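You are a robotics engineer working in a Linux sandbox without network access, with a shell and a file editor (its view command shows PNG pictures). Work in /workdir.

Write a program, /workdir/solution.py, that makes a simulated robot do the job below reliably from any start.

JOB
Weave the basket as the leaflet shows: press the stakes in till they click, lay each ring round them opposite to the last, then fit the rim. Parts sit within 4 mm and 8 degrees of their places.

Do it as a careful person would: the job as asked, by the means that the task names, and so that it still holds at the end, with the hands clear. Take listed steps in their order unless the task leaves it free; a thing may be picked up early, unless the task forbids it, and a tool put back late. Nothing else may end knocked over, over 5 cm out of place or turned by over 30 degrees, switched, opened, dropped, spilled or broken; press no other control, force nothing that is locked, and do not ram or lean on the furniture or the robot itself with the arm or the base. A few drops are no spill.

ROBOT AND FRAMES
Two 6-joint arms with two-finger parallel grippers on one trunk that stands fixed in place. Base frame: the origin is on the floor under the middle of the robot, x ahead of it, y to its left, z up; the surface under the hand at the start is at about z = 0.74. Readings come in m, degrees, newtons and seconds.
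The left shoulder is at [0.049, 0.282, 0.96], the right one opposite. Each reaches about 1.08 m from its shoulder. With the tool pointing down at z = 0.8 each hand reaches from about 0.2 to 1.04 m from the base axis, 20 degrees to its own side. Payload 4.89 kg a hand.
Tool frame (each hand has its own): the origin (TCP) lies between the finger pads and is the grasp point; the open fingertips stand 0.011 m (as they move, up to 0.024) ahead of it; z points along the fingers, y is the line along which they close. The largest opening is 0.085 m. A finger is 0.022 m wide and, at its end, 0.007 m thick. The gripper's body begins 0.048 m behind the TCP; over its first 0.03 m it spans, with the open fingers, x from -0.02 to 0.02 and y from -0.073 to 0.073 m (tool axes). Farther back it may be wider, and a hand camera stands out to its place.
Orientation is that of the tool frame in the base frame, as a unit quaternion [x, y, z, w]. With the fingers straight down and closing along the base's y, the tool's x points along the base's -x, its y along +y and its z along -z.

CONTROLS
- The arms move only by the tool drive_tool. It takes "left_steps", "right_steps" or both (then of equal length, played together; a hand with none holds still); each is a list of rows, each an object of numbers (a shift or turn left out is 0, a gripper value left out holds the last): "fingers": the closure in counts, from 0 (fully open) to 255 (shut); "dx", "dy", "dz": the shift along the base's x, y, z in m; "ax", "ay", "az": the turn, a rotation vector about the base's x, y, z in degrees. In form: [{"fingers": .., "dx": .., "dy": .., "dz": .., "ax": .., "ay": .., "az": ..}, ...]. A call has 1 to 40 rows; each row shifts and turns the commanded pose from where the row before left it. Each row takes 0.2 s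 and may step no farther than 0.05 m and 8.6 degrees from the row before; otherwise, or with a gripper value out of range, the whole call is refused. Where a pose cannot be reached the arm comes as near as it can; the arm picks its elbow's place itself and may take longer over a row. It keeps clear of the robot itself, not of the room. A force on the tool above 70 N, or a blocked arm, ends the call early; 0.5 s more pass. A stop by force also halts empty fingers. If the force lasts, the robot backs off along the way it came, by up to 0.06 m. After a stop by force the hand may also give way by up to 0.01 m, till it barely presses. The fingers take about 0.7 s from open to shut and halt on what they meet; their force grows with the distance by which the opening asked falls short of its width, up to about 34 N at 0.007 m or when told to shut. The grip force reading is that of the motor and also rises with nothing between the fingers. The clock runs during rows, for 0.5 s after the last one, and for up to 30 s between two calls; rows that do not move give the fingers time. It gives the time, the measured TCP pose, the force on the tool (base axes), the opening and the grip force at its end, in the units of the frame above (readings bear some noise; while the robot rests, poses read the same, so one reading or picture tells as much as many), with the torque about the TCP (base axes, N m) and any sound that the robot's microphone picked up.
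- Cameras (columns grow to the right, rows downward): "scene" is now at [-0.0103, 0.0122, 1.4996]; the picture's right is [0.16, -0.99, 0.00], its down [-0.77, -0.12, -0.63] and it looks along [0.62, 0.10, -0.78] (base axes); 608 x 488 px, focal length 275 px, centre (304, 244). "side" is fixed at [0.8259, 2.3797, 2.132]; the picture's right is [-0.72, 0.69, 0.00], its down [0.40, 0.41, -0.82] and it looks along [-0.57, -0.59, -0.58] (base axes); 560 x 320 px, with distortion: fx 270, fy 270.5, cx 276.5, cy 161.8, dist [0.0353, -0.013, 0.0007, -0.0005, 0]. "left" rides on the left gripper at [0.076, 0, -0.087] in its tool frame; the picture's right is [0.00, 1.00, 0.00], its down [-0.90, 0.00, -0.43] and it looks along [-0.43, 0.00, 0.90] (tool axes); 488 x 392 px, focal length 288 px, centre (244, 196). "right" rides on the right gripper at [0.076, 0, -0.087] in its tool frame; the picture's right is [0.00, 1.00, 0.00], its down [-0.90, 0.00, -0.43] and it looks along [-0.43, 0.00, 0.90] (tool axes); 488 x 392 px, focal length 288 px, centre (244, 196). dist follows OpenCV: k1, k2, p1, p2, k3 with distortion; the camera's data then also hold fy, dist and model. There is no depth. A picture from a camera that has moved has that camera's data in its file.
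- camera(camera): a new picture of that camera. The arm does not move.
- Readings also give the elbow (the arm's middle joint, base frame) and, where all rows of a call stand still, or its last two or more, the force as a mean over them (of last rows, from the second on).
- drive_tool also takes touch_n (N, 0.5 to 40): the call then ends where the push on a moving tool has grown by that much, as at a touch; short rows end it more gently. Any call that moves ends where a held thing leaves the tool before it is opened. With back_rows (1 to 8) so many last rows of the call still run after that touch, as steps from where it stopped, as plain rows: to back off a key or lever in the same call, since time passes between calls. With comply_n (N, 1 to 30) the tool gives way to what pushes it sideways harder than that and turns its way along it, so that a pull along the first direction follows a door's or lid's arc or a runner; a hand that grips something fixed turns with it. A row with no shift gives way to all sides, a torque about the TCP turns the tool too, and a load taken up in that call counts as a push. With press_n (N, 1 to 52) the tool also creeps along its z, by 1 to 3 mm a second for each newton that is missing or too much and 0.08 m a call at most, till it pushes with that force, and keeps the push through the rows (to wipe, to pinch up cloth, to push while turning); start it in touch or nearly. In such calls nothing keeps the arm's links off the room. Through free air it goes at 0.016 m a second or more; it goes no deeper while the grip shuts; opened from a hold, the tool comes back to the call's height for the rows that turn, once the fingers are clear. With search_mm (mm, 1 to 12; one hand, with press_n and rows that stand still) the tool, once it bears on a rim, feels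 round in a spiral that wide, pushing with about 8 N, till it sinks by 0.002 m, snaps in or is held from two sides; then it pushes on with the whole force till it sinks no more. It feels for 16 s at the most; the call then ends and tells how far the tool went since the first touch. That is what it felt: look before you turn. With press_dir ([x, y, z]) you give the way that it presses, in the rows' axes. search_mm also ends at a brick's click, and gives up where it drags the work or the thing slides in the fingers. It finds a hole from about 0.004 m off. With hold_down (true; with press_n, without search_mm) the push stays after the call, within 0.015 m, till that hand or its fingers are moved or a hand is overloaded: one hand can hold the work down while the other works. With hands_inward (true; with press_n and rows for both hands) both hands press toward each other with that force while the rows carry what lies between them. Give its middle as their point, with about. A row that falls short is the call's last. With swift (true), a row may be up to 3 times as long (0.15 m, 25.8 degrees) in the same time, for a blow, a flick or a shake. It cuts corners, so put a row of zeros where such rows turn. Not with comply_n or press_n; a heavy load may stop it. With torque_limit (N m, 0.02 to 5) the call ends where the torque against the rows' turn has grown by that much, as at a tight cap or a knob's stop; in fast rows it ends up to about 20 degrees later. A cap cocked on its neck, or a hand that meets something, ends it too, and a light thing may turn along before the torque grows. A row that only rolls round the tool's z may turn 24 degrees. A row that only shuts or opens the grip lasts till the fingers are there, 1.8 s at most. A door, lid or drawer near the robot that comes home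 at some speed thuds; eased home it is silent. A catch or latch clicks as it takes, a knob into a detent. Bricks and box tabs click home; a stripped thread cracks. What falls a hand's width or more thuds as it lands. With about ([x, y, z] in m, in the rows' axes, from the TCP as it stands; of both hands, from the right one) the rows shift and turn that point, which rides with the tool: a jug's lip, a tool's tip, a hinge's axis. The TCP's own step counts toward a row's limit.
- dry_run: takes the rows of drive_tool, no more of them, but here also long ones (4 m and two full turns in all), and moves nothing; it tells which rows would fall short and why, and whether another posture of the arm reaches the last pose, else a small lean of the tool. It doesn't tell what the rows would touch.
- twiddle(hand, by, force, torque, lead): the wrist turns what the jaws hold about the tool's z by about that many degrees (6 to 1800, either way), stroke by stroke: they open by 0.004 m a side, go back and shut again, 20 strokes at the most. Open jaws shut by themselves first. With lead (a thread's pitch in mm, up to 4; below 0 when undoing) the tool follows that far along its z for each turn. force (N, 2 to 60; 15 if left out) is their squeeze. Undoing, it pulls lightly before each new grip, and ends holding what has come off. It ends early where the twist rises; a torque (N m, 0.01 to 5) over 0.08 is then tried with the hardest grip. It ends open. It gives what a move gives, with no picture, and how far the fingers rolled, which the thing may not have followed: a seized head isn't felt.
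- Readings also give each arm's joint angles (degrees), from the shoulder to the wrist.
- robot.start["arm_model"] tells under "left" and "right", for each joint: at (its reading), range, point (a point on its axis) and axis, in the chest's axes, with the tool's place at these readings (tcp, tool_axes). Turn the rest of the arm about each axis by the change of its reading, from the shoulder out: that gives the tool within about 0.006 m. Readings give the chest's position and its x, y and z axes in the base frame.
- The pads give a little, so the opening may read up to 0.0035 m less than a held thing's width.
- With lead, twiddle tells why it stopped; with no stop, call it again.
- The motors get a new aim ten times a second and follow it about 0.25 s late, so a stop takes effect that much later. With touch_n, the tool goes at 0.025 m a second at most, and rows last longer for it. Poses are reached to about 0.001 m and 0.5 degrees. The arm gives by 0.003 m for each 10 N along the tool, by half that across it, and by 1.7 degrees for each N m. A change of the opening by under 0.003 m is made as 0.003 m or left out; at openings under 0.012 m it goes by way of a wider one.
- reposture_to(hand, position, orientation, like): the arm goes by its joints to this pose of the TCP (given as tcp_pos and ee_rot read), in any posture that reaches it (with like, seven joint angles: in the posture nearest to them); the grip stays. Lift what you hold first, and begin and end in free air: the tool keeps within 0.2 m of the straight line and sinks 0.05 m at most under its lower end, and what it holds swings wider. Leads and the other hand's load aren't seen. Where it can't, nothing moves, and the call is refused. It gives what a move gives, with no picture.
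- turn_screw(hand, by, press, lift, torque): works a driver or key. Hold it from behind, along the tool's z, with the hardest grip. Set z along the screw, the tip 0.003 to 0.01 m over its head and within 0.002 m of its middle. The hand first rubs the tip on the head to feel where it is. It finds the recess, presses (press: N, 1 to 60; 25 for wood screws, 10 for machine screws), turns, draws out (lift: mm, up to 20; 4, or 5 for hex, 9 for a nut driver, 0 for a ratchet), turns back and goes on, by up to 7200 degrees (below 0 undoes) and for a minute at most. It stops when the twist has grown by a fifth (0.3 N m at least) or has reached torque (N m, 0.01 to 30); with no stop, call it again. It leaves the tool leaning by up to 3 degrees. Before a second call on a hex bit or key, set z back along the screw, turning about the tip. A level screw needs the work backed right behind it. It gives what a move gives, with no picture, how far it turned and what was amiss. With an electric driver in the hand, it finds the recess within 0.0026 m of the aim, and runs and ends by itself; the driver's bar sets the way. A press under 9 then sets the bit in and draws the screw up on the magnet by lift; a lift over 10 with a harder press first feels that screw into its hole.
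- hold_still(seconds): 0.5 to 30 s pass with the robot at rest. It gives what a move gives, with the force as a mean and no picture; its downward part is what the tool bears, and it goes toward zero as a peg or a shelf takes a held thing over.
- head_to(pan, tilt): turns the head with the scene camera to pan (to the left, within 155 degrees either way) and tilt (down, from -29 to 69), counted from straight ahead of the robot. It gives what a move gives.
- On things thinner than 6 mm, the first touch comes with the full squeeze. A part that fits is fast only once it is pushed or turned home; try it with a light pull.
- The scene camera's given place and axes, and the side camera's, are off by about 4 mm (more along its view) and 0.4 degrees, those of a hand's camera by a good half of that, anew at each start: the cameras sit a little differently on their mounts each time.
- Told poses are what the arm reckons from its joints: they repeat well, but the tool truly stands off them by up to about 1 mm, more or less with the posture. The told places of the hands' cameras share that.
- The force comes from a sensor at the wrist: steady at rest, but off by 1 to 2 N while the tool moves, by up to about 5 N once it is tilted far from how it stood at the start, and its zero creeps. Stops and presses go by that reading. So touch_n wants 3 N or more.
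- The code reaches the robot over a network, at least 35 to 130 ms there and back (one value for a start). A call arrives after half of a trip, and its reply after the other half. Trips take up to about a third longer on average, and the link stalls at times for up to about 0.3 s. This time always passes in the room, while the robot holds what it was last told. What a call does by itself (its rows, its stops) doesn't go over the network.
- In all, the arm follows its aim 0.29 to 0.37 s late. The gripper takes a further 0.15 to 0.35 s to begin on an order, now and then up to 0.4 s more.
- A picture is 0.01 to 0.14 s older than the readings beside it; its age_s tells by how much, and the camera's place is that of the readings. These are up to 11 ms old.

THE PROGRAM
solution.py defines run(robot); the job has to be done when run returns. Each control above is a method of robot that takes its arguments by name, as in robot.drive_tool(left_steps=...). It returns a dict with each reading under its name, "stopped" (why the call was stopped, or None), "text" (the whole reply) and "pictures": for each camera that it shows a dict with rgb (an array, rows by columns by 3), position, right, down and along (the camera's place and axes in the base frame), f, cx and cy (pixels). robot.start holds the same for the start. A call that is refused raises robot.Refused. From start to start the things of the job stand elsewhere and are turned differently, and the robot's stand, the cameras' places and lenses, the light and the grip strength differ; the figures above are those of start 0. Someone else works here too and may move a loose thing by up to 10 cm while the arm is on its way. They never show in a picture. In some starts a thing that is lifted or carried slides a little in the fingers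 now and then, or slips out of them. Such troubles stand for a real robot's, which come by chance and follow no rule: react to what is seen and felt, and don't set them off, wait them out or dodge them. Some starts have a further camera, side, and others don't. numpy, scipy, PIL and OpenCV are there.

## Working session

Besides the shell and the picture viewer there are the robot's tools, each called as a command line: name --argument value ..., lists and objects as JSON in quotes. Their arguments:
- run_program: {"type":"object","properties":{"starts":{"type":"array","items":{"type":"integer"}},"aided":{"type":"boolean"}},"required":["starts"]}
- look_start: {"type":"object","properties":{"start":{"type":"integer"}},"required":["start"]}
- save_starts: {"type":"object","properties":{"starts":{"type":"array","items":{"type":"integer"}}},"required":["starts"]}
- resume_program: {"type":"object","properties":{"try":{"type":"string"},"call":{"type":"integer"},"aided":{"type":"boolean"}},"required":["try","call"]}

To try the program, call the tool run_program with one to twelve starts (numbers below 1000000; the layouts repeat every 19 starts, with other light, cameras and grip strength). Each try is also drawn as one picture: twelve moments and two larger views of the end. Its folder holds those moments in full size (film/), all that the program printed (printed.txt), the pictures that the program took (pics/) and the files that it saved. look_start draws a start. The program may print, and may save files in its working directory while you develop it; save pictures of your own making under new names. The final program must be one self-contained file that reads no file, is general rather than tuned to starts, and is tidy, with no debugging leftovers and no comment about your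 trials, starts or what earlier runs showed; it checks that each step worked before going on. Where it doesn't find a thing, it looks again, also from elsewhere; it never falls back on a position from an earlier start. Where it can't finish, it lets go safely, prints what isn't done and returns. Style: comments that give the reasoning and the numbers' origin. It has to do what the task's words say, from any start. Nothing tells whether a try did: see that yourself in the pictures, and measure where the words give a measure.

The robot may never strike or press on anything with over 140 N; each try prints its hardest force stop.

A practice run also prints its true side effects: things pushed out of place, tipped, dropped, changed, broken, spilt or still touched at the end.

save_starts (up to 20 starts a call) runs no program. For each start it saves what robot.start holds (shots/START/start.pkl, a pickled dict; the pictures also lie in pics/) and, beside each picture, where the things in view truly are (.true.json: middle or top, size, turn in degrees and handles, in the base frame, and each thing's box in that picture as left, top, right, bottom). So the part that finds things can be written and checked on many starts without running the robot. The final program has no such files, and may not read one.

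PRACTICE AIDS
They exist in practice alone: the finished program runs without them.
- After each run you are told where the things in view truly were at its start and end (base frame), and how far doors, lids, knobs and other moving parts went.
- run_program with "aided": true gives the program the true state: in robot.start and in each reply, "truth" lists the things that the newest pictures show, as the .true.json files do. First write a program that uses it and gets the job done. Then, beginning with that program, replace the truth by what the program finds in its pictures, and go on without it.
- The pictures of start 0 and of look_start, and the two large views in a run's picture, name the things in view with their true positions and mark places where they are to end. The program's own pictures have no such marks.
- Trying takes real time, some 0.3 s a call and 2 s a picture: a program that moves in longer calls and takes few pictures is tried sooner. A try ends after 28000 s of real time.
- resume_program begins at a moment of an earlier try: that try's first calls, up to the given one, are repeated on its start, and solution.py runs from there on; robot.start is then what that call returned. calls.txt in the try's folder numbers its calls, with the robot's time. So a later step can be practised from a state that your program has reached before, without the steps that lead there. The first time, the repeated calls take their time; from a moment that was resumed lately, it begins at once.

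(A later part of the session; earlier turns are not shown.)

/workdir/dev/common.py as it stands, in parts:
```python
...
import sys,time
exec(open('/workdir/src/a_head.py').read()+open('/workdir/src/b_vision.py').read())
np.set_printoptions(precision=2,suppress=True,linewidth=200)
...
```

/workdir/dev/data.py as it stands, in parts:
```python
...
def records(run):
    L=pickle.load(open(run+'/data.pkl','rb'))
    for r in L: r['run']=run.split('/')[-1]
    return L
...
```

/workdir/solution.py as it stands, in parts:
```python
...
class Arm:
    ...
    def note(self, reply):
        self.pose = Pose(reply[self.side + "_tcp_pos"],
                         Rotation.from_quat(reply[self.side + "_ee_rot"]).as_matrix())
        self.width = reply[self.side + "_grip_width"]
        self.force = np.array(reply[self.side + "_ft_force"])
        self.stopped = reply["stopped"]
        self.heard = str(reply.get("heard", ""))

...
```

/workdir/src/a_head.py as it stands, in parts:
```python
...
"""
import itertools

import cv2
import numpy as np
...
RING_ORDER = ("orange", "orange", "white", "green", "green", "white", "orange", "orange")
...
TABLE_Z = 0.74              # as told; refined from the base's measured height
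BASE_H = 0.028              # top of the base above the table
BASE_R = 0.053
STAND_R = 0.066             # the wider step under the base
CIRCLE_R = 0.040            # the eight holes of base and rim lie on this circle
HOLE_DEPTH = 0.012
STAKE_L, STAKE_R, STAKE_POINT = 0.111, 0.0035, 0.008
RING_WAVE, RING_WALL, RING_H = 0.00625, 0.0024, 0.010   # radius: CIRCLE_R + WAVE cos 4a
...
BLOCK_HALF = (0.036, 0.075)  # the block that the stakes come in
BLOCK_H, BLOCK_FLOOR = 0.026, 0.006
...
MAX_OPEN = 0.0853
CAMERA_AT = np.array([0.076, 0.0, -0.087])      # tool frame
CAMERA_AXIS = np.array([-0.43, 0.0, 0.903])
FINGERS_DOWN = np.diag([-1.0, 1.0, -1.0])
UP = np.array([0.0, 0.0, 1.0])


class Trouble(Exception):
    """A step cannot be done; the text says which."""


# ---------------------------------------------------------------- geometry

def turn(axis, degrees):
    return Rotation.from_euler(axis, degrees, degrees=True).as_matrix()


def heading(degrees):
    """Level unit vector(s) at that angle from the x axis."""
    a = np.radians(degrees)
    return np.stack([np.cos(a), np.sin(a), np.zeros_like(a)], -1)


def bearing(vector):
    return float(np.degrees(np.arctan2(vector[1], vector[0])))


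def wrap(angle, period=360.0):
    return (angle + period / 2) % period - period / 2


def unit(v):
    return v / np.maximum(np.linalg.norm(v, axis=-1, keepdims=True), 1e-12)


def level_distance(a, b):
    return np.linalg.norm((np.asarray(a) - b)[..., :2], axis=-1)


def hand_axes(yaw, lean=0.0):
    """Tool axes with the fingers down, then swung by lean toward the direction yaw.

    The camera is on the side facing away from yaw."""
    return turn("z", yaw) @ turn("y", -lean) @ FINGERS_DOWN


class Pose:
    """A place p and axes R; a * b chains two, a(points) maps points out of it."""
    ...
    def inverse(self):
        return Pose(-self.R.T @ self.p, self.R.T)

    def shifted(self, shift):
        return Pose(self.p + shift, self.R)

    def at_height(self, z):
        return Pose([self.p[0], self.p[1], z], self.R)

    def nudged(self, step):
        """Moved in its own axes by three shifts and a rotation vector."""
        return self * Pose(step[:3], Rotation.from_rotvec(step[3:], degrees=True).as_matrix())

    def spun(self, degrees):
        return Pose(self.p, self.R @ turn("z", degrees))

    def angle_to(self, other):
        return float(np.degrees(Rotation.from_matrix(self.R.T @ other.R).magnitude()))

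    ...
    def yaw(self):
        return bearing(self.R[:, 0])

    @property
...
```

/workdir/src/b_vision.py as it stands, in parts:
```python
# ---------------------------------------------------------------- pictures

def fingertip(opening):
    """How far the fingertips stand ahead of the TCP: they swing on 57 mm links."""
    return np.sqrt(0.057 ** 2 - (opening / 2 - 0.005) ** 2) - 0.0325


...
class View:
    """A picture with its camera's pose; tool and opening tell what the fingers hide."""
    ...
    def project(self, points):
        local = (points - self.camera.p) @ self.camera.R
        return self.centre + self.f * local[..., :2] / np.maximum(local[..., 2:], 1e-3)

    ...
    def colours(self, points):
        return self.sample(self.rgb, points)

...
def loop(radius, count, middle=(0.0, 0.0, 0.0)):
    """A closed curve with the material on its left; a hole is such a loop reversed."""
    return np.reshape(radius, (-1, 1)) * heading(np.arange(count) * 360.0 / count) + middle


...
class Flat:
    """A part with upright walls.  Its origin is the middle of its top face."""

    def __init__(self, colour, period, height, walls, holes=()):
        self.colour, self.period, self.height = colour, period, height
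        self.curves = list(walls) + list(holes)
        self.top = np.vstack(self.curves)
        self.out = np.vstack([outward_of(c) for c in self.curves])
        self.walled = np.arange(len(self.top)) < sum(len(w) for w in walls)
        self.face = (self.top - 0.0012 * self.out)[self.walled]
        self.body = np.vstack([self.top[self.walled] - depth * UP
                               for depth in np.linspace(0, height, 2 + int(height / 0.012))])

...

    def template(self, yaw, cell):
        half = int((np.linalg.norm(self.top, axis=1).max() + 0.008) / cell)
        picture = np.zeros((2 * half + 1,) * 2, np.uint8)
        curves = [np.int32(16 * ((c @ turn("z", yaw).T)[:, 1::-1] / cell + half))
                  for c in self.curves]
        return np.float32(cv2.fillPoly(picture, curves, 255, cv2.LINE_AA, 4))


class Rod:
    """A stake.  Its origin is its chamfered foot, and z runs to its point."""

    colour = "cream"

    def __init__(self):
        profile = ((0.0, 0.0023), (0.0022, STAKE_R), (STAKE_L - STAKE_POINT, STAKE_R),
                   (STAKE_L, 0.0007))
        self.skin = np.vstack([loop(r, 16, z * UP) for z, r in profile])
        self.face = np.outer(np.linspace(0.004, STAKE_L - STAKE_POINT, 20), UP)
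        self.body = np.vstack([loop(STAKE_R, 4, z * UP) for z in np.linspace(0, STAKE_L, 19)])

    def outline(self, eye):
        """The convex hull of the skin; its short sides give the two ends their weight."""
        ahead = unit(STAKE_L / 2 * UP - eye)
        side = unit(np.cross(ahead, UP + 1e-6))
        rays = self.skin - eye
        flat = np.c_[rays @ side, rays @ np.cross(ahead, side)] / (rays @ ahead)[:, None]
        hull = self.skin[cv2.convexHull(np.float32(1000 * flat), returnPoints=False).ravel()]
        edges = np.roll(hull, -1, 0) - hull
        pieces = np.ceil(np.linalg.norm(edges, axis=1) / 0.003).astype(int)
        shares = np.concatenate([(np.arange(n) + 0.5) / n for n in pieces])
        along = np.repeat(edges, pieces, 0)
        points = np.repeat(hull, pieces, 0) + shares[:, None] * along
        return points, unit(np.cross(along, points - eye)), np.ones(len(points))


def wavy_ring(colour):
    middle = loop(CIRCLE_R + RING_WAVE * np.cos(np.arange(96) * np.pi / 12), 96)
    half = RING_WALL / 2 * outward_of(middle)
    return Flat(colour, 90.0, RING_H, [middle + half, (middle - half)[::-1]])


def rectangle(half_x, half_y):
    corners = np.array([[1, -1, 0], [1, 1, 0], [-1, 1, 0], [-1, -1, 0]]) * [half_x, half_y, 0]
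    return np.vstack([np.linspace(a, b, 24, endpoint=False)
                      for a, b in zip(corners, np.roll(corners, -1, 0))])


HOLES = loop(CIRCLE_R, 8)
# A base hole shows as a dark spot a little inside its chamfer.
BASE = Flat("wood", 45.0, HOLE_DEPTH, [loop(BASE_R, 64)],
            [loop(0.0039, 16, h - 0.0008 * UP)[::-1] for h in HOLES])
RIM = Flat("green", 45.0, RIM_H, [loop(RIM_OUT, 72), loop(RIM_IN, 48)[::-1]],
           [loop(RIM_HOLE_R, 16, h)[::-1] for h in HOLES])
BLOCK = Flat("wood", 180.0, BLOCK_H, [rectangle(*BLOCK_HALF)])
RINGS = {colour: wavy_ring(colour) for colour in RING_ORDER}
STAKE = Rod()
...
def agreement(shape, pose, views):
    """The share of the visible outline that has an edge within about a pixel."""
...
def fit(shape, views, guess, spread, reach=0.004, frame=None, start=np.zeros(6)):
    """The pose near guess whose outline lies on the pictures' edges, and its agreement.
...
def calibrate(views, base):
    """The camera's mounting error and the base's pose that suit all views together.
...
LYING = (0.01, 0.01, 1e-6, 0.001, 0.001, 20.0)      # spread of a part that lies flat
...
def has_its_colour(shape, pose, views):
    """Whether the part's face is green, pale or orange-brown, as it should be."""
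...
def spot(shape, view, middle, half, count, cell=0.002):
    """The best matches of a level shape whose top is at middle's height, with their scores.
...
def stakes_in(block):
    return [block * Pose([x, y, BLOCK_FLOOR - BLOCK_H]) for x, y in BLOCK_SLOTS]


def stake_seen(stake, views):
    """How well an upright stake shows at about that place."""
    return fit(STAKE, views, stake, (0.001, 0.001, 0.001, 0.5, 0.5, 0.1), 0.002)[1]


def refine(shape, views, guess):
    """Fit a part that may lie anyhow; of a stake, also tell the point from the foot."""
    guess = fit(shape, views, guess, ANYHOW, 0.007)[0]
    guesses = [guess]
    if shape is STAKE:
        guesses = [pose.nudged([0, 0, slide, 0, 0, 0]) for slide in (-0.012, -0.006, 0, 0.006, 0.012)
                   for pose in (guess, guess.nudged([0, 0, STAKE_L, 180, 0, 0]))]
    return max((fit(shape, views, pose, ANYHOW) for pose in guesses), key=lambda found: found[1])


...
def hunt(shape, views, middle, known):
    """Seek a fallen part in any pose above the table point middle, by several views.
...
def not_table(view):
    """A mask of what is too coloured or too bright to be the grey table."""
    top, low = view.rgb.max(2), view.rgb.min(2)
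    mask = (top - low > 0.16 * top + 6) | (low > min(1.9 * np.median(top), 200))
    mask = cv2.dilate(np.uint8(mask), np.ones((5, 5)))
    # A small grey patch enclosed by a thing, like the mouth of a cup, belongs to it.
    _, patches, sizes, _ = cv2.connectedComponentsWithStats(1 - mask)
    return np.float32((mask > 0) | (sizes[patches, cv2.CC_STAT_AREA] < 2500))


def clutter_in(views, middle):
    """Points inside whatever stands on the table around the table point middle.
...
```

View /workdir/v/m.png

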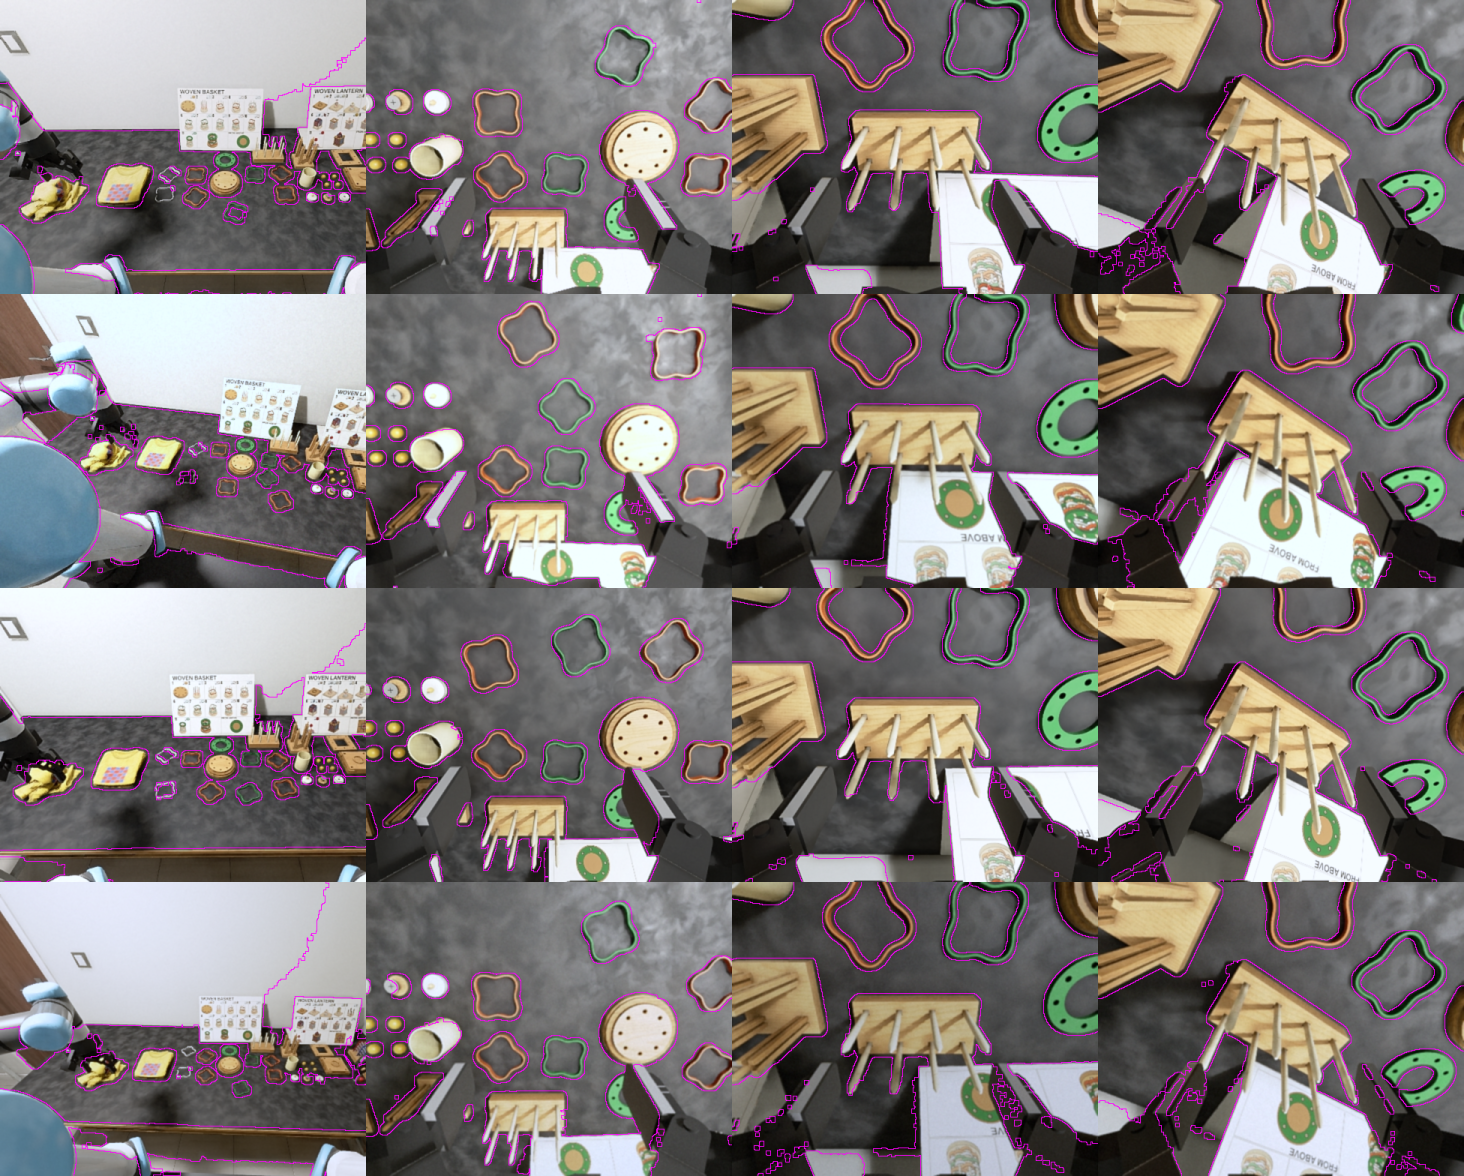

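```bash
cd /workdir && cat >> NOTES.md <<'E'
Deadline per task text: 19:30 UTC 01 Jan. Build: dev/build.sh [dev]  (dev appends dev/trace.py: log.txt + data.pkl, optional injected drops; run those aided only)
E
python - <<'E'
s=open('src/a_head.py').read()
s=s.replace("import itertools\n","import itertools\nfrom collections import namedtuple\n")
s=s.replace('''UP = np.array([0.0, 0.0, 1.0])
''','''UP = np.array([0.0, 0.0, 1.0])
REACH = 0.810               # shoulder to wrist; the two links span 0.817
CLEAR_Z = TABLE_Z + 0.19    # the tallest things that a hand passes over stand 0.145 high
''')
s=s.replace('''    """A step cannot be done; the text says which."""
''','''    """A step cannot be done; the text says which."""


class Slipped(Exception):
    """The held part has left the fingers."""
''')
open('src/a_head.py','w').write(s)

s=open('src/b_vision.py').read()
s=s.replace("min(1.9 * np.median(top), 200)","min(2.2 * np.percentile(top, 35), 180)")
s=s.replace('''    def __init__(self, colour, period, height, walls, holes=()):
        self.colour, self.period, self.height = colour, period, height
''','''    def __init__(self, name, colour, period, height, walls, holes=()):
        self.name, self.colour, self.period, self.height = name, colour, period, height
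''')
s=s.replace('Flat(colour, 90.0','Flat(colour + " ring", colour, 90.0').replace('Flat("wood", 45.0','Flat("base", "wood", 45.0').replace('Flat("green", 45.0','Flat("rim", "green", 45.0').replace('Flat("wood", 180.0','Flat("block", "wood", 180.0')
s=s.replace('''    def template(self, yaw, cell):''','''    def righted(self, pose):
        """The same pose, told with the upper face as the top."""
        return pose if pose.R[2, 2] >= 0 else pose.nudged([0, 0, -self.height, 180, 0, 0])

    def lying(self, middle, yaw):
        """The pose of the part when it lies flat on the table point middle."""
        return Pose(middle + self.height * UP, turn("z", yaw))

    def template(self, yaw, cell):''')
s=s.replace('''    colour = "cream"
''','''    name, colour = "stake", "cream"
    period = 15.0       # it is round, so this is only the step in which grasps are tried
''')
s=s.replace('''        return points, unit(np.cross(along, points - eye)), np.ones(len(points))
''','''        return points, unit(np.cross(along, points - eye)), np.ones(len(points))

    def righted(self, pose):
        """The same pose, told with a level y axis."""
        return Pose(pose.p, turn("z", bearing(pose.R[:, 2])) @ turn("y", pose.tilt))

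    def lying(self, middle, yaw):
        """The pose of the stake when it lies on the table point middle, pointing to yaw."""
        foot = middle + STAKE_R * UP - STAKE_L / 2 * heading(yaw)
        return Pose(foot, turn("z", yaw) @ turn("y", 90.0))
''')
i=s.index('def stake_seen'); j=s.index('def refine')
s=s[:i]+'''def fit_held(shape, view, guess, pinch, pitches):
    """The pose of a part that may have swivelled between the pads, and its agreement."""
    def merit(found):
        if shape is not STAKE:
            return found[1]
        # A swivel only lengthens or shortens a stake in the picture.  The longest match is
        # wanted, but not one whose end lies in the dark hole behind it.
        face = found[0](shape.face)
        length = np.linalg.norm(view.project(face[0]) - view.project(pinch.p))
        bright = view.colours(face[:8]).mean(1)
        return found[1] * np.sqrt(length) * min(1.0, bright[0] / (0.75 * np.median(bright) + 1))

    spread = (0.002, 0.0005, 0.002, 0.5, 6.0, 2.0)
    if shape is STAKE:
        spread = (0.0007, 0.0005, 0.0005, 0.5, 6.0, 0.5)
    fits = [fit(shape, [view], guess, spread, 0.003, pinch, [0, 0, 0, 0, pitch, 0])
            for pitch in pitches]
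    # Mostly the part has not moved, so the first pitch wins a close race.
    return max(fits, key=lambda found: merit(found) * (1.05 if found is fits[0] else 1.0))


'''+s[j:]
open('src/b_vision.py','w').write(s)
s=open('src/a_head.py').read()
s=s.replace('''        return bearing(self.R[:, 0])
''','''        """The turn about the vertical, read from the y axis, which is kept about level."""
        return wrap(bearing(self.R[:, 1]) - 90.0)
''')
open('src/a_head.py','w').write(s)
E
cat > src/c_arm.py <<'E'
# -------------------------------------------------------------------- arms

class Arm:
    """One arm with its gripper and camera."""

    def __init__(self, robot, side):
        self.robot, self.side = robot, side
        self.outward = 1.0 if side == "left" else -1.0
        self.pivot = np.add(robot.start["chest position"],
                            robot.start["arm_model"][side]["point"][0])
        self.mount = np.zeros(6)    # the camera's true place, as a nudge of the told one
        self.base = None            # the basket's base as this arm reckons it
        self.holding = 0.0          # the width of what the fingers hold
        self.note(robot.start)

    def note(self, reply):
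        self.pose = Pose(reply[self.side + "_tcp_pos"],
                         Rotation.from_quat(reply[self.side + "_ee_rot"]).as_matrix())
        self.width = reply[self.side + "_grip_width"]
        self.stopped = reply["stopped"] or ""
        self.clicked = "snap" in str(reply.get("heard", ""))

    def drive(self, rows, **options):
        self.note(self.robot.drive_tool(**{self.side + "_steps": rows}, **options))
        shrunk = self.holding - self.width > min(0.003, self.holding / 2)
        if self.holding and (shrunk or "left the tool" in self.stopped):
            self.holding = 0.0
            raise Slipped

    def look(self):
        picture = self.robot.camera(camera=self.side)["pictures"][self.side]
        return View(picture, self.mount, self.pose, self.width)

    def facing(self, point):
        return bearing(point - self.pivot)

    def twist(self, pose):
        """The hand's yaw away from the arm's own plane: nearly the last joint's angle."""
        plane = self.facing(pose.p) + self.outward * 11.0   # the wrist is set 0.133 m inward
        return wrap(pose.yaw - plane)

    def wrist(self, pose):
        """How far the forearm's end is ahead of and above the shoulder (arm model's links)."""
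        wrist = pose.p - 0.242 * pose.R[:, 2] - self.pivot
        level = max(np.hypot(wrist[0], wrist[1]), 0.14)
        ahead = heading(bearing(wrist) + self.outward * np.degrees(np.arcsin(0.133 / level)))
        across = unit(np.array([-pose.R[2, 2], pose.R[:, 2] @ ahead]))
        return np.array([wrist @ ahead, wrist[2]]) - 0.1 * across

    def strain(self, pose):
        """A cost for stretching and twisting the arm so; infinite where it cannot."""
        wrist, twist = self.wrist(pose), abs(self.twist(pose))
        stretch = np.linalg.norm(wrist)
        if not 0.2 < stretch <= REACH or twist > 160 or self.pivot[2] + wrist[1] < CLEAR_Z + 0.03:
            return np.inf
        return 2.0 * stretch + 0.6 * (twist / 160) ** 2

    def drawn_in(self, pose):
        """The pose, brought toward the shoulder as far as the reach demands."""
        excess = np.linalg.norm(self.wrist(pose)) - REACH
        return pose.shifted(-1.15 * max(excess, 0.0) * heading(self.facing(pose.p)))

    def path(self, start, goal, step):
        """Poses along a straight line, turning the way that keeps off the wrist's stop."""
        needed = (self.twist(goal) - self.twist(start)
                  + wrap(self.facing(goal.p) - self.facing(start.p)))
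        yaw = needed + wrap(goal.yaw - start.yaw - needed)
        tilt = Rotation.from_matrix(turn("z", -yaw) @ goal.R @ start.R.T).as_rotvec(degrees=True)
        count = int(np.ceil(max(np.linalg.norm(goal.p - start.p) / step,
                                (abs(yaw) + np.linalg.norm(tilt)) / 8.0, 1)))
        return [self.drawn_in(Pose(
            start.p + share * (goal.p - start.p),
            turn("z", share * yaw) @ Pose().nudged(np.r_[0, 0, 0, share * tilt]).R @ start.R))
            for share in np.arange(1, count + 1) / count]

    def move(self, *goals, step=0.035, opening=None, **options):
        """Go through the poses; tell whether the last was come to without a stop."""
        poses = [self.pose]
        for goal in goals:
            poses += self.path(poses[-1], goal, step)
        steps = [np.r_[b.p - a.p, Rotation.from_matrix(b.R @ a.R.T).as_rotvec(degrees=True)]
                 for a, b in zip(poses, poses[1:])]
        # The arm lags by a third of a second: ease out, so that the reading is settled.
        steps[-1:] = [steps[-1] * share for share in (0.7, 0.3, 0.0)]
        rows = [dict(zip(("dx", "dy", "dz", "ax", "ay", "az"), map(float, s))) for s in steps]
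        if opening is not None:
            rows[0]["fingers"] = self.counts(opening)
        for first in range(0, len(rows), 40):
            self.drive(rows[first:first + 40], **options)
            if self.stopped:
                return False
        return np.linalg.norm(self.pose.p - goals[-1].p) < 0.004

    def settle(self, goal):
        """Take out what is left of a move's error, down to the joints' stiction."""
        for _ in range(2):
            if np.linalg.norm(self.pose.p - goal.p) > 0.0004 or self.pose.angle_to(goal) > 0.2:
                self.move(goal, step=0.005)

    def travel(self, goal, clear=CLEAR_Z, opening=None):
        """Go up to the height clear, across while the fingers are set, and down to the goal."""
        if self.pose.p[2] < clear - 0.005:
            self.move(self.pose.at_height(clear))
        return self.move(goal.at_height(max(goal.p[2], clear)), goal, opening=opening)

    @staticmethod
    def counts(opening):
        return int(round(255 * (1 - np.clip(opening / MAX_OPEN, 0, 1))))

    def fingers(self, opening):
        self.drive([{"fingers": self.counts(opening)}, {}])

    def viewpoint(self, target, distance, yaw, lean=0.0):
        """The pose that has the target in mid picture, seen yaw off the arm's own side."""
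        axes = hand_axes(self.facing(target) + yaw, lean)
        return self.drawn_in(Pose(target - axes @ (CAMERA_AT + distance * CAMERA_AXIS), axes))

    def park(self):
        """Wait before the own shoulder, out of the other arm's way and the head's view."""
        rest = Pose([self.pivot[0] + 0.36, self.pivot[1] + 0.06 * self.outward, TABLE_Z + 0.3],
                    FINGERS_DOWN)
        if np.linalg.norm(self.pose.p - rest.p) > 0.02:
            self.travel(rest, opening=MAX_OPEN)


E
cat > src/d_plan.py <<'E'
# ------------------------------------------------------------------- grips

# held: the part's pose in the tool frame; pinch: where the pads touch it; width: of the
# part there; opening: before and after; cost: 0 for the surest; ready: whether the part
# can be put in the basket from this grip, or only be laid flat for a better one.
Grip = namedtuple("Grip", "held pinch width opening cost ready")


def grip_at(point, axes, pinch, *rest):
    """The grip in which the pads' point pinch lies on the part's point, with these tool axes."""
    return Grip(Pose(point - axes @ pinch, axes).inverse(), Pose(pinch), *rest)


def hand_boxes(width, opening):
    """What the hand sweeps between two openings: x, |y|, z from, then x, |y|, z to."""
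    near, y, tip = 500 * width, 500 * opening, 1000 * fingertip(width)
    return np.array([                                       # mm, from pictures of the hand
        (-11, near, tip - 38, 11, y + 7, tip),              # pad
        (-7, near, tip - 40, 7, y + 13.5, tip - 5),         # its back
        (-15, near + 2, tip - 57, 15, y + 36, tip - 40),    # knuckle
        (-7, near + 20, -97, 7, 65 + y / 4, -35),           # outer link
        (-20, 0, -98, 20, 42, -49),                         # palm
        (-57, 0, -125, 95, 17, -82),                        # cable box and camera
        (-42, 0, -290, 42, 42, -98),                        # body and wrist
    ]) / 1000


def gaps(tool, boxes, points):
    """How far the points near the hand are from each of its boxes; 0 inside."""
    local = tool.inverse()(points)
    local[:, 1] = np.abs(local[:, 1])
    local = local[((local > boxes[:, :3].min(0) - 0.02) & (local < boxes[:, 3:].max(0) + 0.02))
                  .all(1)]
    beyond = np.maximum(boxes[:, None, :3] - local, local - boxes[:, None, 3:])
    return np.linalg.norm(np.maximum(beyond, 0), axis=2)


def undersides(tool, boxes):
    """The height of each box's lowest corner."""
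    low = boxes[:, [0, 4, 2]] * [1, -1, 1]
    return tool.p[2] + np.minimum(low * tool.R[2], boxes[:, 3:] * tool.R[2]).sum(1)


def ring_grips():
    # Across two lobes from outside, where the pads pass between the stakes, with the
    # fingertips 2.5 mm off the table.  A pinch on the wall gets a ring out of any corner.
    across = grip_at(0.0215 * heading(45.0) - 0.0035 * UP, hand_axes(45.0), [0, 0, 0.010],
                     0.076, MAX_OPEN, 0.0, True)
    return [across] + [
        grip_at(radius * heading(angle) - 0.003 * UP, hand_axes(angle + side, lean),
                [-0.007 * np.sign(lean), 0, 0.020], 0.005, 0.024, abs(lean) / 80, False)
        for (angle, radius), side, lean in itertools.product(
            ((0.0, CIRCLE_R + RING_WAVE - 0.002), (45.0, CIRCLE_R - RING_WAVE + 0.001)),
            (90.0, -90.0), (0.0, 40.0, -40.0))]


def rim_grips():
    # On the band between two holes, the fingertips 1.5 mm above its underside.
    return [grip_at(0.039 * heading(22.5) - 0.003 * UP, hand_axes(22.5 + side, lean),
                    [-0.008 * np.sign(lean), 0, 0.0207], 0.0216, 0.036, abs(lean) / 40, lean == 0)
            for side, lean in itertools.product((90.0, -90.0), (0.0, 30.0, -30.0))]


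def stake_grips():
    # Only the pads' last 3 mm reach round a stake that lies on the table.  A grip is ready
    # where the foot points to the camera's side and the hand stays above the table once
    # the stake is upright.
    pinches = (([0, 0, 0.014], 0.0), ([0, 0, 0.0215], 0.5),
               ([-0.0088, 0, 0.0223], 1.0), ([0.0088, 0, 0.0223], 1.0))
    grips = [grip_at(height * UP, hand_axes(0.0, lean), pinch, 0.007, 0.018,
                     cost + 10 * abs(height - 0.074), 10 < lean < 65)
             for lean, (pinch, cost), height in itertools.product(
                 range(-165, 180, 15), pinches, np.arange(0.008, 0.1, 0.011))]
    palm = hand_boxes(0.007, 0.018)[4:]
    return [g for g in grips if gaps(Pose(), palm, g.held(STAKE.body)).min() > 0.005]


GRIPS = {STAKE: stake_grips(), RIM: rim_grips(), **{ring: ring_grips() for ring in RINGS.values()}}
# An upright stake is taken just under its point, so that the knuckles clear its neighbours.
# The lean shows its foot to the camera and adds reach.
TOP_GRIPS = [grip_at(0.0906 * UP, hand_axes(0.0, lean), [0.003, 0, 0.012], 0.007, 0.018, cost, True)
             for lean, cost in ((15.0, 0.0), (30.0, 1.5))]


# ------------------------------------------------------------------- bench

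class Part:
    """A loose part of the kit, in the pose in which it was last seen or let go."""

    def __init__(self, shape, pose, astray=False):
        self.shape, self.pose = shape, pose
        self.astray = astray    # it has to be sought, beginning near pose
        self.views = []         # pictures from several sides of how it lies
        self.failed = []        # tool poses in which it could not be grasped
        self.grip = self.held = None

    @property
    def middle(self):
        return self.pose(self.shape.face.mean(0))

    @property
    def standing(self):
        return self.shape is STAKE and self.pose.tilt < 4.0


class Bench:
    """What is known to stand on the table."""

    def __init__(self, base):
        self.base, self.table = base, base.p[2] - BASE_H
        self.parts, self.clutter = [], np.zeros((0, 3))
        self.fixed = np.zeros((0, 3))
        self.add_fixed(base, loop(BASE_R, 80), HOLE_DEPTH)
        self.add_fixed(base.shifted(-HOLE_DEPTH * UP), loop(STAND_R, 100), BASE_H - HOLE_DEPTH)

    def add_fixed(self, top, curve, height):
        # The top is set 1.5 mm low, since fingertips may touch it to get a thing off it.
        face = [curve * share - 0.0015 * UP for share in np.linspace(0.1, 1, 12)]
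        walls = [curve - depth * UP for depth in np.arange(0.008, height, 0.007)]
        self.fixed = np.vstack([self.fixed, top(np.vstack(face + walls))])

    def on_table(self, point):
        return np.array([point[0], point[1], self.table])

    def bodies(self, but=None):
        """Points on the kit's fixed and loose things, but for one part."""
        return np.vstack([self.fixed] + [part.pose(part.shape.body) for part in self.parts
                                         if part is not but and not part.astray])

    def is_known(self, point):
        return any(level_distance(part.middle, point) < 0.015 for part in self.parts
                   if part.shape is not STAKE and not part.astray)

    def sift_clutter(self):
        """Drop the clutter that is only the kit's own things, whose true shape is known."""
        keep = cKDTree(self.bodies()[:, :2]).query(self.clutter[:, :2])[0] > 0.02
        for part in self.parts:
            keep &= part.astray | (level_distance(self.clutter, part.middle) > 0.03)
        self.clutter = self.clutter[keep]

    def risk(self, tool, boxes, bodies):
        """A cost for the hand's nearness to things; infinite where it would hit the kit.

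        Clutter only counts as a cost, for its heights are overstated."""
        low = undersides(tool, boxes) - self.table
        if low[:2].min() < -0.0005 or low[2:].min() < 0.008:
            return np.inf
        room = gaps(tool, boxes, bodies).min(1, initial=0.02)
        if room.min() == 0:
            return np.inf
        brushed = (gaps(tool, boxes, self.clutter) < 0.008).any(0).sum()
        return (0.002 / (room + 0.001) - 0.002 / 0.021).sum() + 0.6 * np.log1p(brushed)

    def best_tool(self, arm, grip, poses, bodies, limit=np.inf, failed=()):
        """Of the part's poses, the one that the arm serves best in this grip, and the cost."""
        boxes, to_tool, options = hand_boxes(grip.width, grip.opening), grip.held.inverse(), []
        for pose in poses:
            tool = pose * to_tool
            # The hand comes from above: it leans 62 degrees at most, its pads' line 25.
            if tool.R[2, 2] < -0.47 and abs(tool.R[2, 1]) < 0.43:
                again = sum(np.linalg.norm(tool.p - f.p) < 0.015 and tool.angle_to(f) < 20
                            for f in failed)
                cost = max(arm.strain(tool), arm.strain(tool.shifted(0.04 * UP))) + 1.5 * again
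                options.append((cost, pose, tool))
        least, best = limit, None
        for cost, pose, tool in sorted(options, key=lambda option: option[0]):
            if cost >= least:
                break
            cost += self.risk(tool, boxes, bodies)
            if cost < least:
                least, best = cost, pose
        return best, (least if best else np.inf)

    def plan(self, arms, part, place):
        """Choose arm, grip, the tool's pose at the part and the turn of the part's place.

        The place is None where the part had better be laid flat somewhere else first."""
        def alike(pose):
            return [pose.spun(a) for a in np.arange(0.0, 360.0, part.shape.period)]

        bodies, least, best = self.bodies(part), np.inf, None
        detour = np.inf if part.standing else 4.0       # the cost of laying it down first
        grips = TOP_GRIPS if part.standing else GRIPS[part.shape]
        for grip, arm in itertools.product(sorted(grips, key=lambda g: g.cost), arms):
            pose, cost = self.best_tool(arm, grip, alike(part.pose), bodies,
                                        least - grip.cost - (1.0 if grip.ready else detour),
                                        part.failed)
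            if pose:
                turned, more = self.best_tool(
                    arm, grip, alike(arm.base * place) if grip.ready else [], bodies, detour)
                cost += grip.cost + min(more, detour)
                if cost < least:
                    least, best = cost, (arm, grip, pose * grip.held.inverse(), turned)
        if best is None:
            raise Trouble(f"no hand can get at the {part.shape.name}")
        return best

    def free_spot(self, arm, part):
        """The roomiest table point among the kit, on the robot's side of the base."""
        spots = np.array([self.on_table(self.base.p) + radius * heading(float(angle))
                          for radius in (0.15, 0.175, 0.2, 0.225) for angle in range(70, 291, 10)])
        taken = cKDTree(np.vstack([self.bodies(part), self.clutter])[:, :2])
        room = np.minimum(taken.query(spots[:, :2])[0], 0.1)
        return spots[np.argmax(room - 0.05 * level_distance(spots, arm.pose.p))]

    def lowest_way(self, arm, part, goal):
        """The two ends of the lowest level way to goal that leaves room for hand and load.

        A part that slips out low down stays near and knocks nothing over."""
        things = np.vstack([self.bodies(part), self.clutter])
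        tree, boxes = cKDTree(things), hand_boxes(part.grip.width, part.grip.width)
        load = part.held(part.shape.body)
        for z in np.arange(max(arm.pose.p[2] + 0.035, goal.p[2]), CLEAR_Z + 0.2, 0.012):
            ends = [arm.drawn_in(pose.at_height(z)) for pose in (arm.pose, goal)]
            way = ends[:1] + arm.path(*ends, 0.006)
            lowest = min(tool(load)[:, 2].min() for tool in way)
            if lowest > CLEAR_Z - 0.02 or lowest > self.table + 0.02 and all(
                    tree.query(tool(load))[0].min() > 0.011
                    and gaps(tool, boxes, things).min(initial=1.0) > 0.008 for tool in way):
                return ends
        return arm.pose, goal.at_height(arm.pose.p[2])


E
cat > src/e_job.py <<'E'
# --------------------------------------------------------------------- job

# Views as (distance, yaw, lean): from near and far, from both sides and from straight above.
CALIBRATION_VIEWS = ((0.17, 80, -25), (0.16, 80, 0), (0.16, 0, 15), (0.16, -80, 0),
                     (0.23, -80, -25))
SEARCH_VIEWS = ((0.32, 0, 0), (0.33, 75, 10), (0.31, 0, -25), (0.33, -75, 10), (0.38, 0, 25))


class Weaver:
    """Does the job with one arm at a time, while the other waits."""

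    def __init__(self, robot):
        self.robot = robot
        self.arms = [Arm(robot, "left"), Arm(robot, "right")]
        self.arm = self.arms[0]
        self.bench = self.block = None
        self.to_do = ([STAKE] * len(HOLES) + [RINGS[colour] for colour in RING_ORDER] + [RIM])

    def use(self, arm):
        for other in self.arms:
            if other is not arm:
                other.park()
        self.arm = arm
        return arm

    # -- finding things

    def head_views(self):
        for aim in (None, (0, 50), (30, 45), (-30, 45)):
            if aim:
                self.robot.head_to(pan=aim[0], tilt=aim[1])
            yield View(self.robot.camera(camera="scene")["pictures"]["scene"])

    def calibrate_on(self, arm, guess):
        """Calibrate the arm's camera on the base; tell whether the base was there."""
        self.use(arm).travel(arm.viewpoint(guess.p, 0.28, 0), opening=MAX_OPEN)
        views = [arm.look()]
        matches = spot(BASE, views[0], guess.p, 0.15, 2)
        if not matches or matches[0][1] < 0.3:
            return False
        base = matches[0][0]
        for view in CALIBRATION_VIEWS:
            arm.travel(arm.viewpoint(base.p, *view), base.p[2] + 0.05)
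            views.append(arm.look())
        for _ in range(2):
            arm.mount, base = calibrate(views, base)
        arm.base = base
        return agreement(BASE, base, views) > 0.45

    def find_base(self):
        """Calibrate both arms on the base, and give wide views of the table round it."""
        middle = np.array([0.6, 0.0, TABLE_Z + BASE_H])     # of the range that the hands reach
        for scene in self.head_views():
            for guess, score in spot(BASE, scene, middle, 0.45, 3)[:2]:
                views = [scene]
                for arm in self.arms:
                    if score < 0.25 or not self.calibrate_on(arm, guess):
                        break
                    half = arm.base.p + [0.0, 0.17 * arm.outward, -BASE_H]
                    arm.travel(arm.viewpoint(half, 0.42, -arm.facing(half), -10))
                    views.append(arm.look())
                else:
                    return views
        raise Trouble("the base is not to be seen")

    def peer(self, target, distance, yaw, lean):
        """A picture from that viewpoint, or None where the hand has no room there."""
        pose = self.arm.viewpoint(target, distance, yaw, lean)
        tall = self.bench.clutter[self.bench.clutter[:, 2] > CLEAR_Z]
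        if gaps(pose, hand_boxes(0.0, MAX_OPEN), tall).min(initial=1.0) < 0.005:
            return None
        self.arm.travel(pose, opening=MAX_OPEN)
        return self.arm.look()

    def sweep(self, first):
        """Table points to search about, from first outward, each with the nearer arm in use."""
        grid = [self.bench.on_table(self.bench.base.p) + [x, y, 0.0]
                for x in (-0.17, 0.08) for y in (-0.4, -0.2, 0.0, 0.2, 0.4)]
        for middle in [self.bench.on_table(first)] + sorted(
                grid, key=lambda point: level_distance(point, first)):
            self.use(min(self.arms, key=lambda arm: level_distance(arm.pivot, middle)
                         - 0.1 * (arm is self.arm)))
            yield middle

    def find_block(self, views):
        """Find the stakes' block in the views or in new ones, and measure it from close by."""
        top = self.bench.on_table(self.bench.base.p) + BLOCK_H * UP
        more = (self.peer(middle, 0.36, 0, 0) for middle in self.sweep(top))
        for view in itertools.chain(views, filter(None, more)):
            for guess, score in spot(BLOCK, view, top, 0.45, 8, 0.004)[:1]:
                if score > 0.4 and level_distance(guess.p, top) > STAND_R:
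                    arm = self.use(min(self.arms, key=lambda a: level_distance(a.pivot, guess.p)))
                    arm.travel(arm.viewpoint(guess.p, 0.28, 0))
                    near = arm.look()
                    self.block, quality = fit(BLOCK, [near], guess, LYING)
                    if quality > 0.5:
                        return near
        raise Trouble("the block with the stakes is not to be seen")

    def survey(self):
        """Find the base, the stakes, the rings and the rim, and map what else stands near."""
        for arm in self.arms:
            arm.park()
        views = self.find_base()
        left, right = (arm.base for arm in self.arms)
        bench = self.bench = Bench(Pose((left.p + right.p) / 2, right.R))
        # The stakes stand on the base's right more often than not: that view comes first.
        views.append(self.find_block(views[:0:-1]))
        bench.add_fixed(self.block, rectangle(*BLOCK_HALF), BLOCK_H)
        bench.parts = [Part(STAKE, pose) for pose in stakes_in(self.block)]
        middle, missing = bench.on_table(bench.base.p), self.to_do[len(HOLES):]
        matches = [(score, shape, pose) for shape in dict.fromkeys(missing) for view in views[:3]
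                   for pose, score in spot(shape, view, middle + shape.height * UP, 0.45, 6)]
        for score, shape, pose in sorted(matches, key=lambda match: -match[0]):
            if (score > 0.3 and shape in missing and not bench.is_known(pose.p)
                    and level_distance(pose.p, middle) > STAND_R):
                bench.parts.append(Part(shape, pose))
                missing.remove(shape)
        bench.parts += [Part(shape, Pose(middle), astray=True) for shape in missing]
        bench.clutter = clutter_in(views, middle)
        bench.sift_clutter()

    def note_pose(self, part, pose, views):
        """Keep a measured pose; a part that seems to lie on the table is taken to do so."""
        shape = part.shape
        part.pose, part.astray = shape.righted(pose), False
        flat = shape.lying(self.bench.on_table(part.middle), part.pose.yaw)
        if np.abs(flat(shape.face) - part.pose(shape.face))[:, 2].max() < 0.004:
            part.pose = fit(shape, views, flat, LYING, 0.002, Pose(part.middle))[0]

    def seek(self, part):
        """Find a part that fell or was moved: near its last place first, then all round."""
        shape, bench = part.shape, self.bench
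        for middle in self.sweep(part.middle):
            views, found = [], []
            for view in filter(None, (self.peer(middle, *view) for view in SEARCH_VIEWS)):
                views.append(view)
                if shape is not STAKE:
                    found = [pose for pose, score in
                             spot(shape, view, middle + shape.height * UP, 0.25, 5)
                             if score > 0.55 and not bench.is_known(pose.p)]
                if found:
                    break
            else:
                found = [pose for pose, quality in hunt(shape, views, middle, bench.bodies())
                         if quality > 0.5]
            if found:
                self.note_pose(part, found[0], views)
                part.views = views
                bench.sift_clutter()
                return
        raise Trouble(f"a {shape.name} is not to be found")

    # -- handling things

    def confirm(self, part):
        """Measure the part from just above it; tell whether it is still there."""
        view = self.arm.look()
        pose, quality = refine(part.shape, [view] + part.views, part.pose)
        if (agreement(part.shape, pose, [view]) < (0.35 if part.views else 0.55)
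                or not has_its_colour(part.shape, pose, [view])):
            return False
        self.note_pose(part, pose, [view])
        return True

    def pick(self, part, place):
        """Grasp the part, or mark it as astray.  Gives its place as planned for that grip."""
        measured = part.standing        # a stake's slot tells its place well enough
        while True:
            arm, grip, tool, turned = self.bench.plan(self.arms, part, place)
            way_in = unit(tool.R[2, 1] * tool.R[:, 1] - UP)     # down, along the pads
            above = tool.shifted(-0.04 * way_in)
            if level_distance(arm.pose.p, above.p) < 0.015 and arm.pose.angle_to(above) < 15:
                arm.move(above, opening=grip.opening)
            else:
                self.use(arm).travel(above, opening=grip.opening)
            if measured:
                break
            measured = self.confirm(part)
            if not measured:
                part.astray = True
                return None
        # To get round a lying stake the fingertips feel for what it lies on.
        feel = 0.002 if part.shape is STAKE and not part.standing else 0.0
        if arm.move(tool.shifted(feel * way_in), step=0.003 if feel else 0.005, touch_n=4):
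            arm.settle(tool.shifted(feel * way_in))
        else:
            arm.move(arm.pose.shifted(0.0006 * UP))
        if np.linalg.norm(arm.pose.p - tool.p) < 0.004:
            arm.fingers(grip.width - 0.006 if grip.width > 0.03 else 0.0)
            if abs(arm.width - grip.width) < 0.0035:
                arm.holding = arm.width
                part.grip, part.views = grip, []
                part.held = arm.pose.inverse() * tool * grip.held
                part.held.p[1] = grip.held.p[1]     # the fingers have centred it
                return turned
            arm.fingers(grip.opening)
        arm.move(above, step=0.015)
        part.failed.append(tool)
        part.astray = True
        return None

    def carry(self, part, pose):
        """Lift the held part and take it to that pose."""
        goal = pose * part.held.inverse()
        start, end = self.bench.lowest_way(self.arm, part, goal)
        self.arm.move(start, step=0.012)
        return self.arm.move(end, goal, step=0.025)

    def measure(self, part, pitches):
        """See how the part now sits in the fingers; give the picture if it shows it."""
        arm, view = self.arm, self.arm.look()
        pose, quality = fit_held(part.shape, view, arm.pose * part.held,
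                                 arm.pose * part.grip.pinch, pitches)
        if quality < (0.3 if part.shape is STAKE else 0.55):
            return None
        part.held = arm.pose.inverse() * pose
        return view

    def let_go(self, part):
        arm = self.arm
        part.pose, arm.holding = part.shape.righted(arm.pose * part.held), 0.0
        arm.fingers(part.grip.opening)
        arm.move(arm.pose.at_height(max(CLEAR_Z, arm.pose.p[2] + 0.03)), step=0.02)

    def set_aside(self, part):
        """Lay the held part flat on a free piece of the table."""
        arm, bench = self.arm, self.bench
        middle = bench.free_spot(arm, part)
        poses = [part.shape.lying(middle, float(yaw)).spun(spin)
                 for yaw in range(0, 360, 30) for spin in (0, 180)]
        pose, _ = bench.best_tool(arm, part.grip, [p.shifted(0.02 * UP) for p in poses],
                                  bench.bodies(part))
        if pose is None:        # held too steeply to be laid flat: it topples from its lower end
            pose = arm.pose * part.held
            pose = pose.shifted(middle + 0.02 * UP - min(pose(part.shape.face), key=UP.dot))
        self.carry(part, pose)
        arm.move(arm.pose.shifted(-0.03 * UP), step=0.003, touch_n=4)
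        self.let_go(part)
        part.astray, part.failed = True, []

    # -- the job's steps

    def press_in(self, part, seat):
        """Put the held stake in its hole; tell whether it clicked."""
        arm, hover = self.arm, seat.shifted((HOLE_DEPTH + 0.012) * UP)
        if not self.carry(part, hover):
            return False
        # One picture tells the foot's place well across the sight line but less well along
        # it, so further tries mostly vary that way, by the 1.3 mm that a hole catches.
        ahead, side = heading(arm.pose.yaw), heading(arm.pose.yaw + 90)
        for along, across in ((0, 0), (0, 0), (1, 0), (-1, 0), (0, 1), (0, -1), (2, 0), (-2, 0)):
            view = self.measure(part, (0, 2, -2, 4, -4, 6, -6, 9, -9, 12, -12))
            if view is None:
                return False
            # With the hole measured in the same picture, the arm's own error drops out.
            base, quality = fit(BASE, [view], arm.base, (7e-4, 7e-4, 1e-5, 0.01, 0.01, 0.3), 0.002)
            aim = (base * arm.base.inverse() * seat if quality > 0.5 else seat).shifted(
                0.0013 * (along * ahead + across * side))
            tool = aim * part.held.inverse()
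            arm.move(tool.shifted((HOLE_DEPTH + 0.004) * UP), step=0.004, touch_n=5)
            foot = arm.pose(part.held.p)
            arm.move(arm.pose.shifted((aim.p - foot) * [1, 1, 0]),
                     arm.pose.shifted(aim.p - foot - 0.008 * UP), step=0.002, touch_n=5)
            depth = arm.base.p[2] - arm.pose(part.held.p)[2]
            if arm.clicked or depth > HOLE_DEPTH / 2:
                # The stake slides in the fingers at about 23 N.
                for force in (10, 20, 30):
                    clicked = arm.clicked
                    arm.move(arm.pose.shifted(-0.012 * UP), step=0.002, touch_n=force)
                    if clicked or arm.clicked:
                        self.let_go(part)
                        return True
            else:       # the foot stands on the base, which tells how far out it is held
                part.held = arm.pose.inverse() * (arm.pose * part.held).shifted(depth * UP)
            arm.move(arm.pose.shifted((hover.p - arm.pose(part.held.p)) * UP), step=0.006)
        return False

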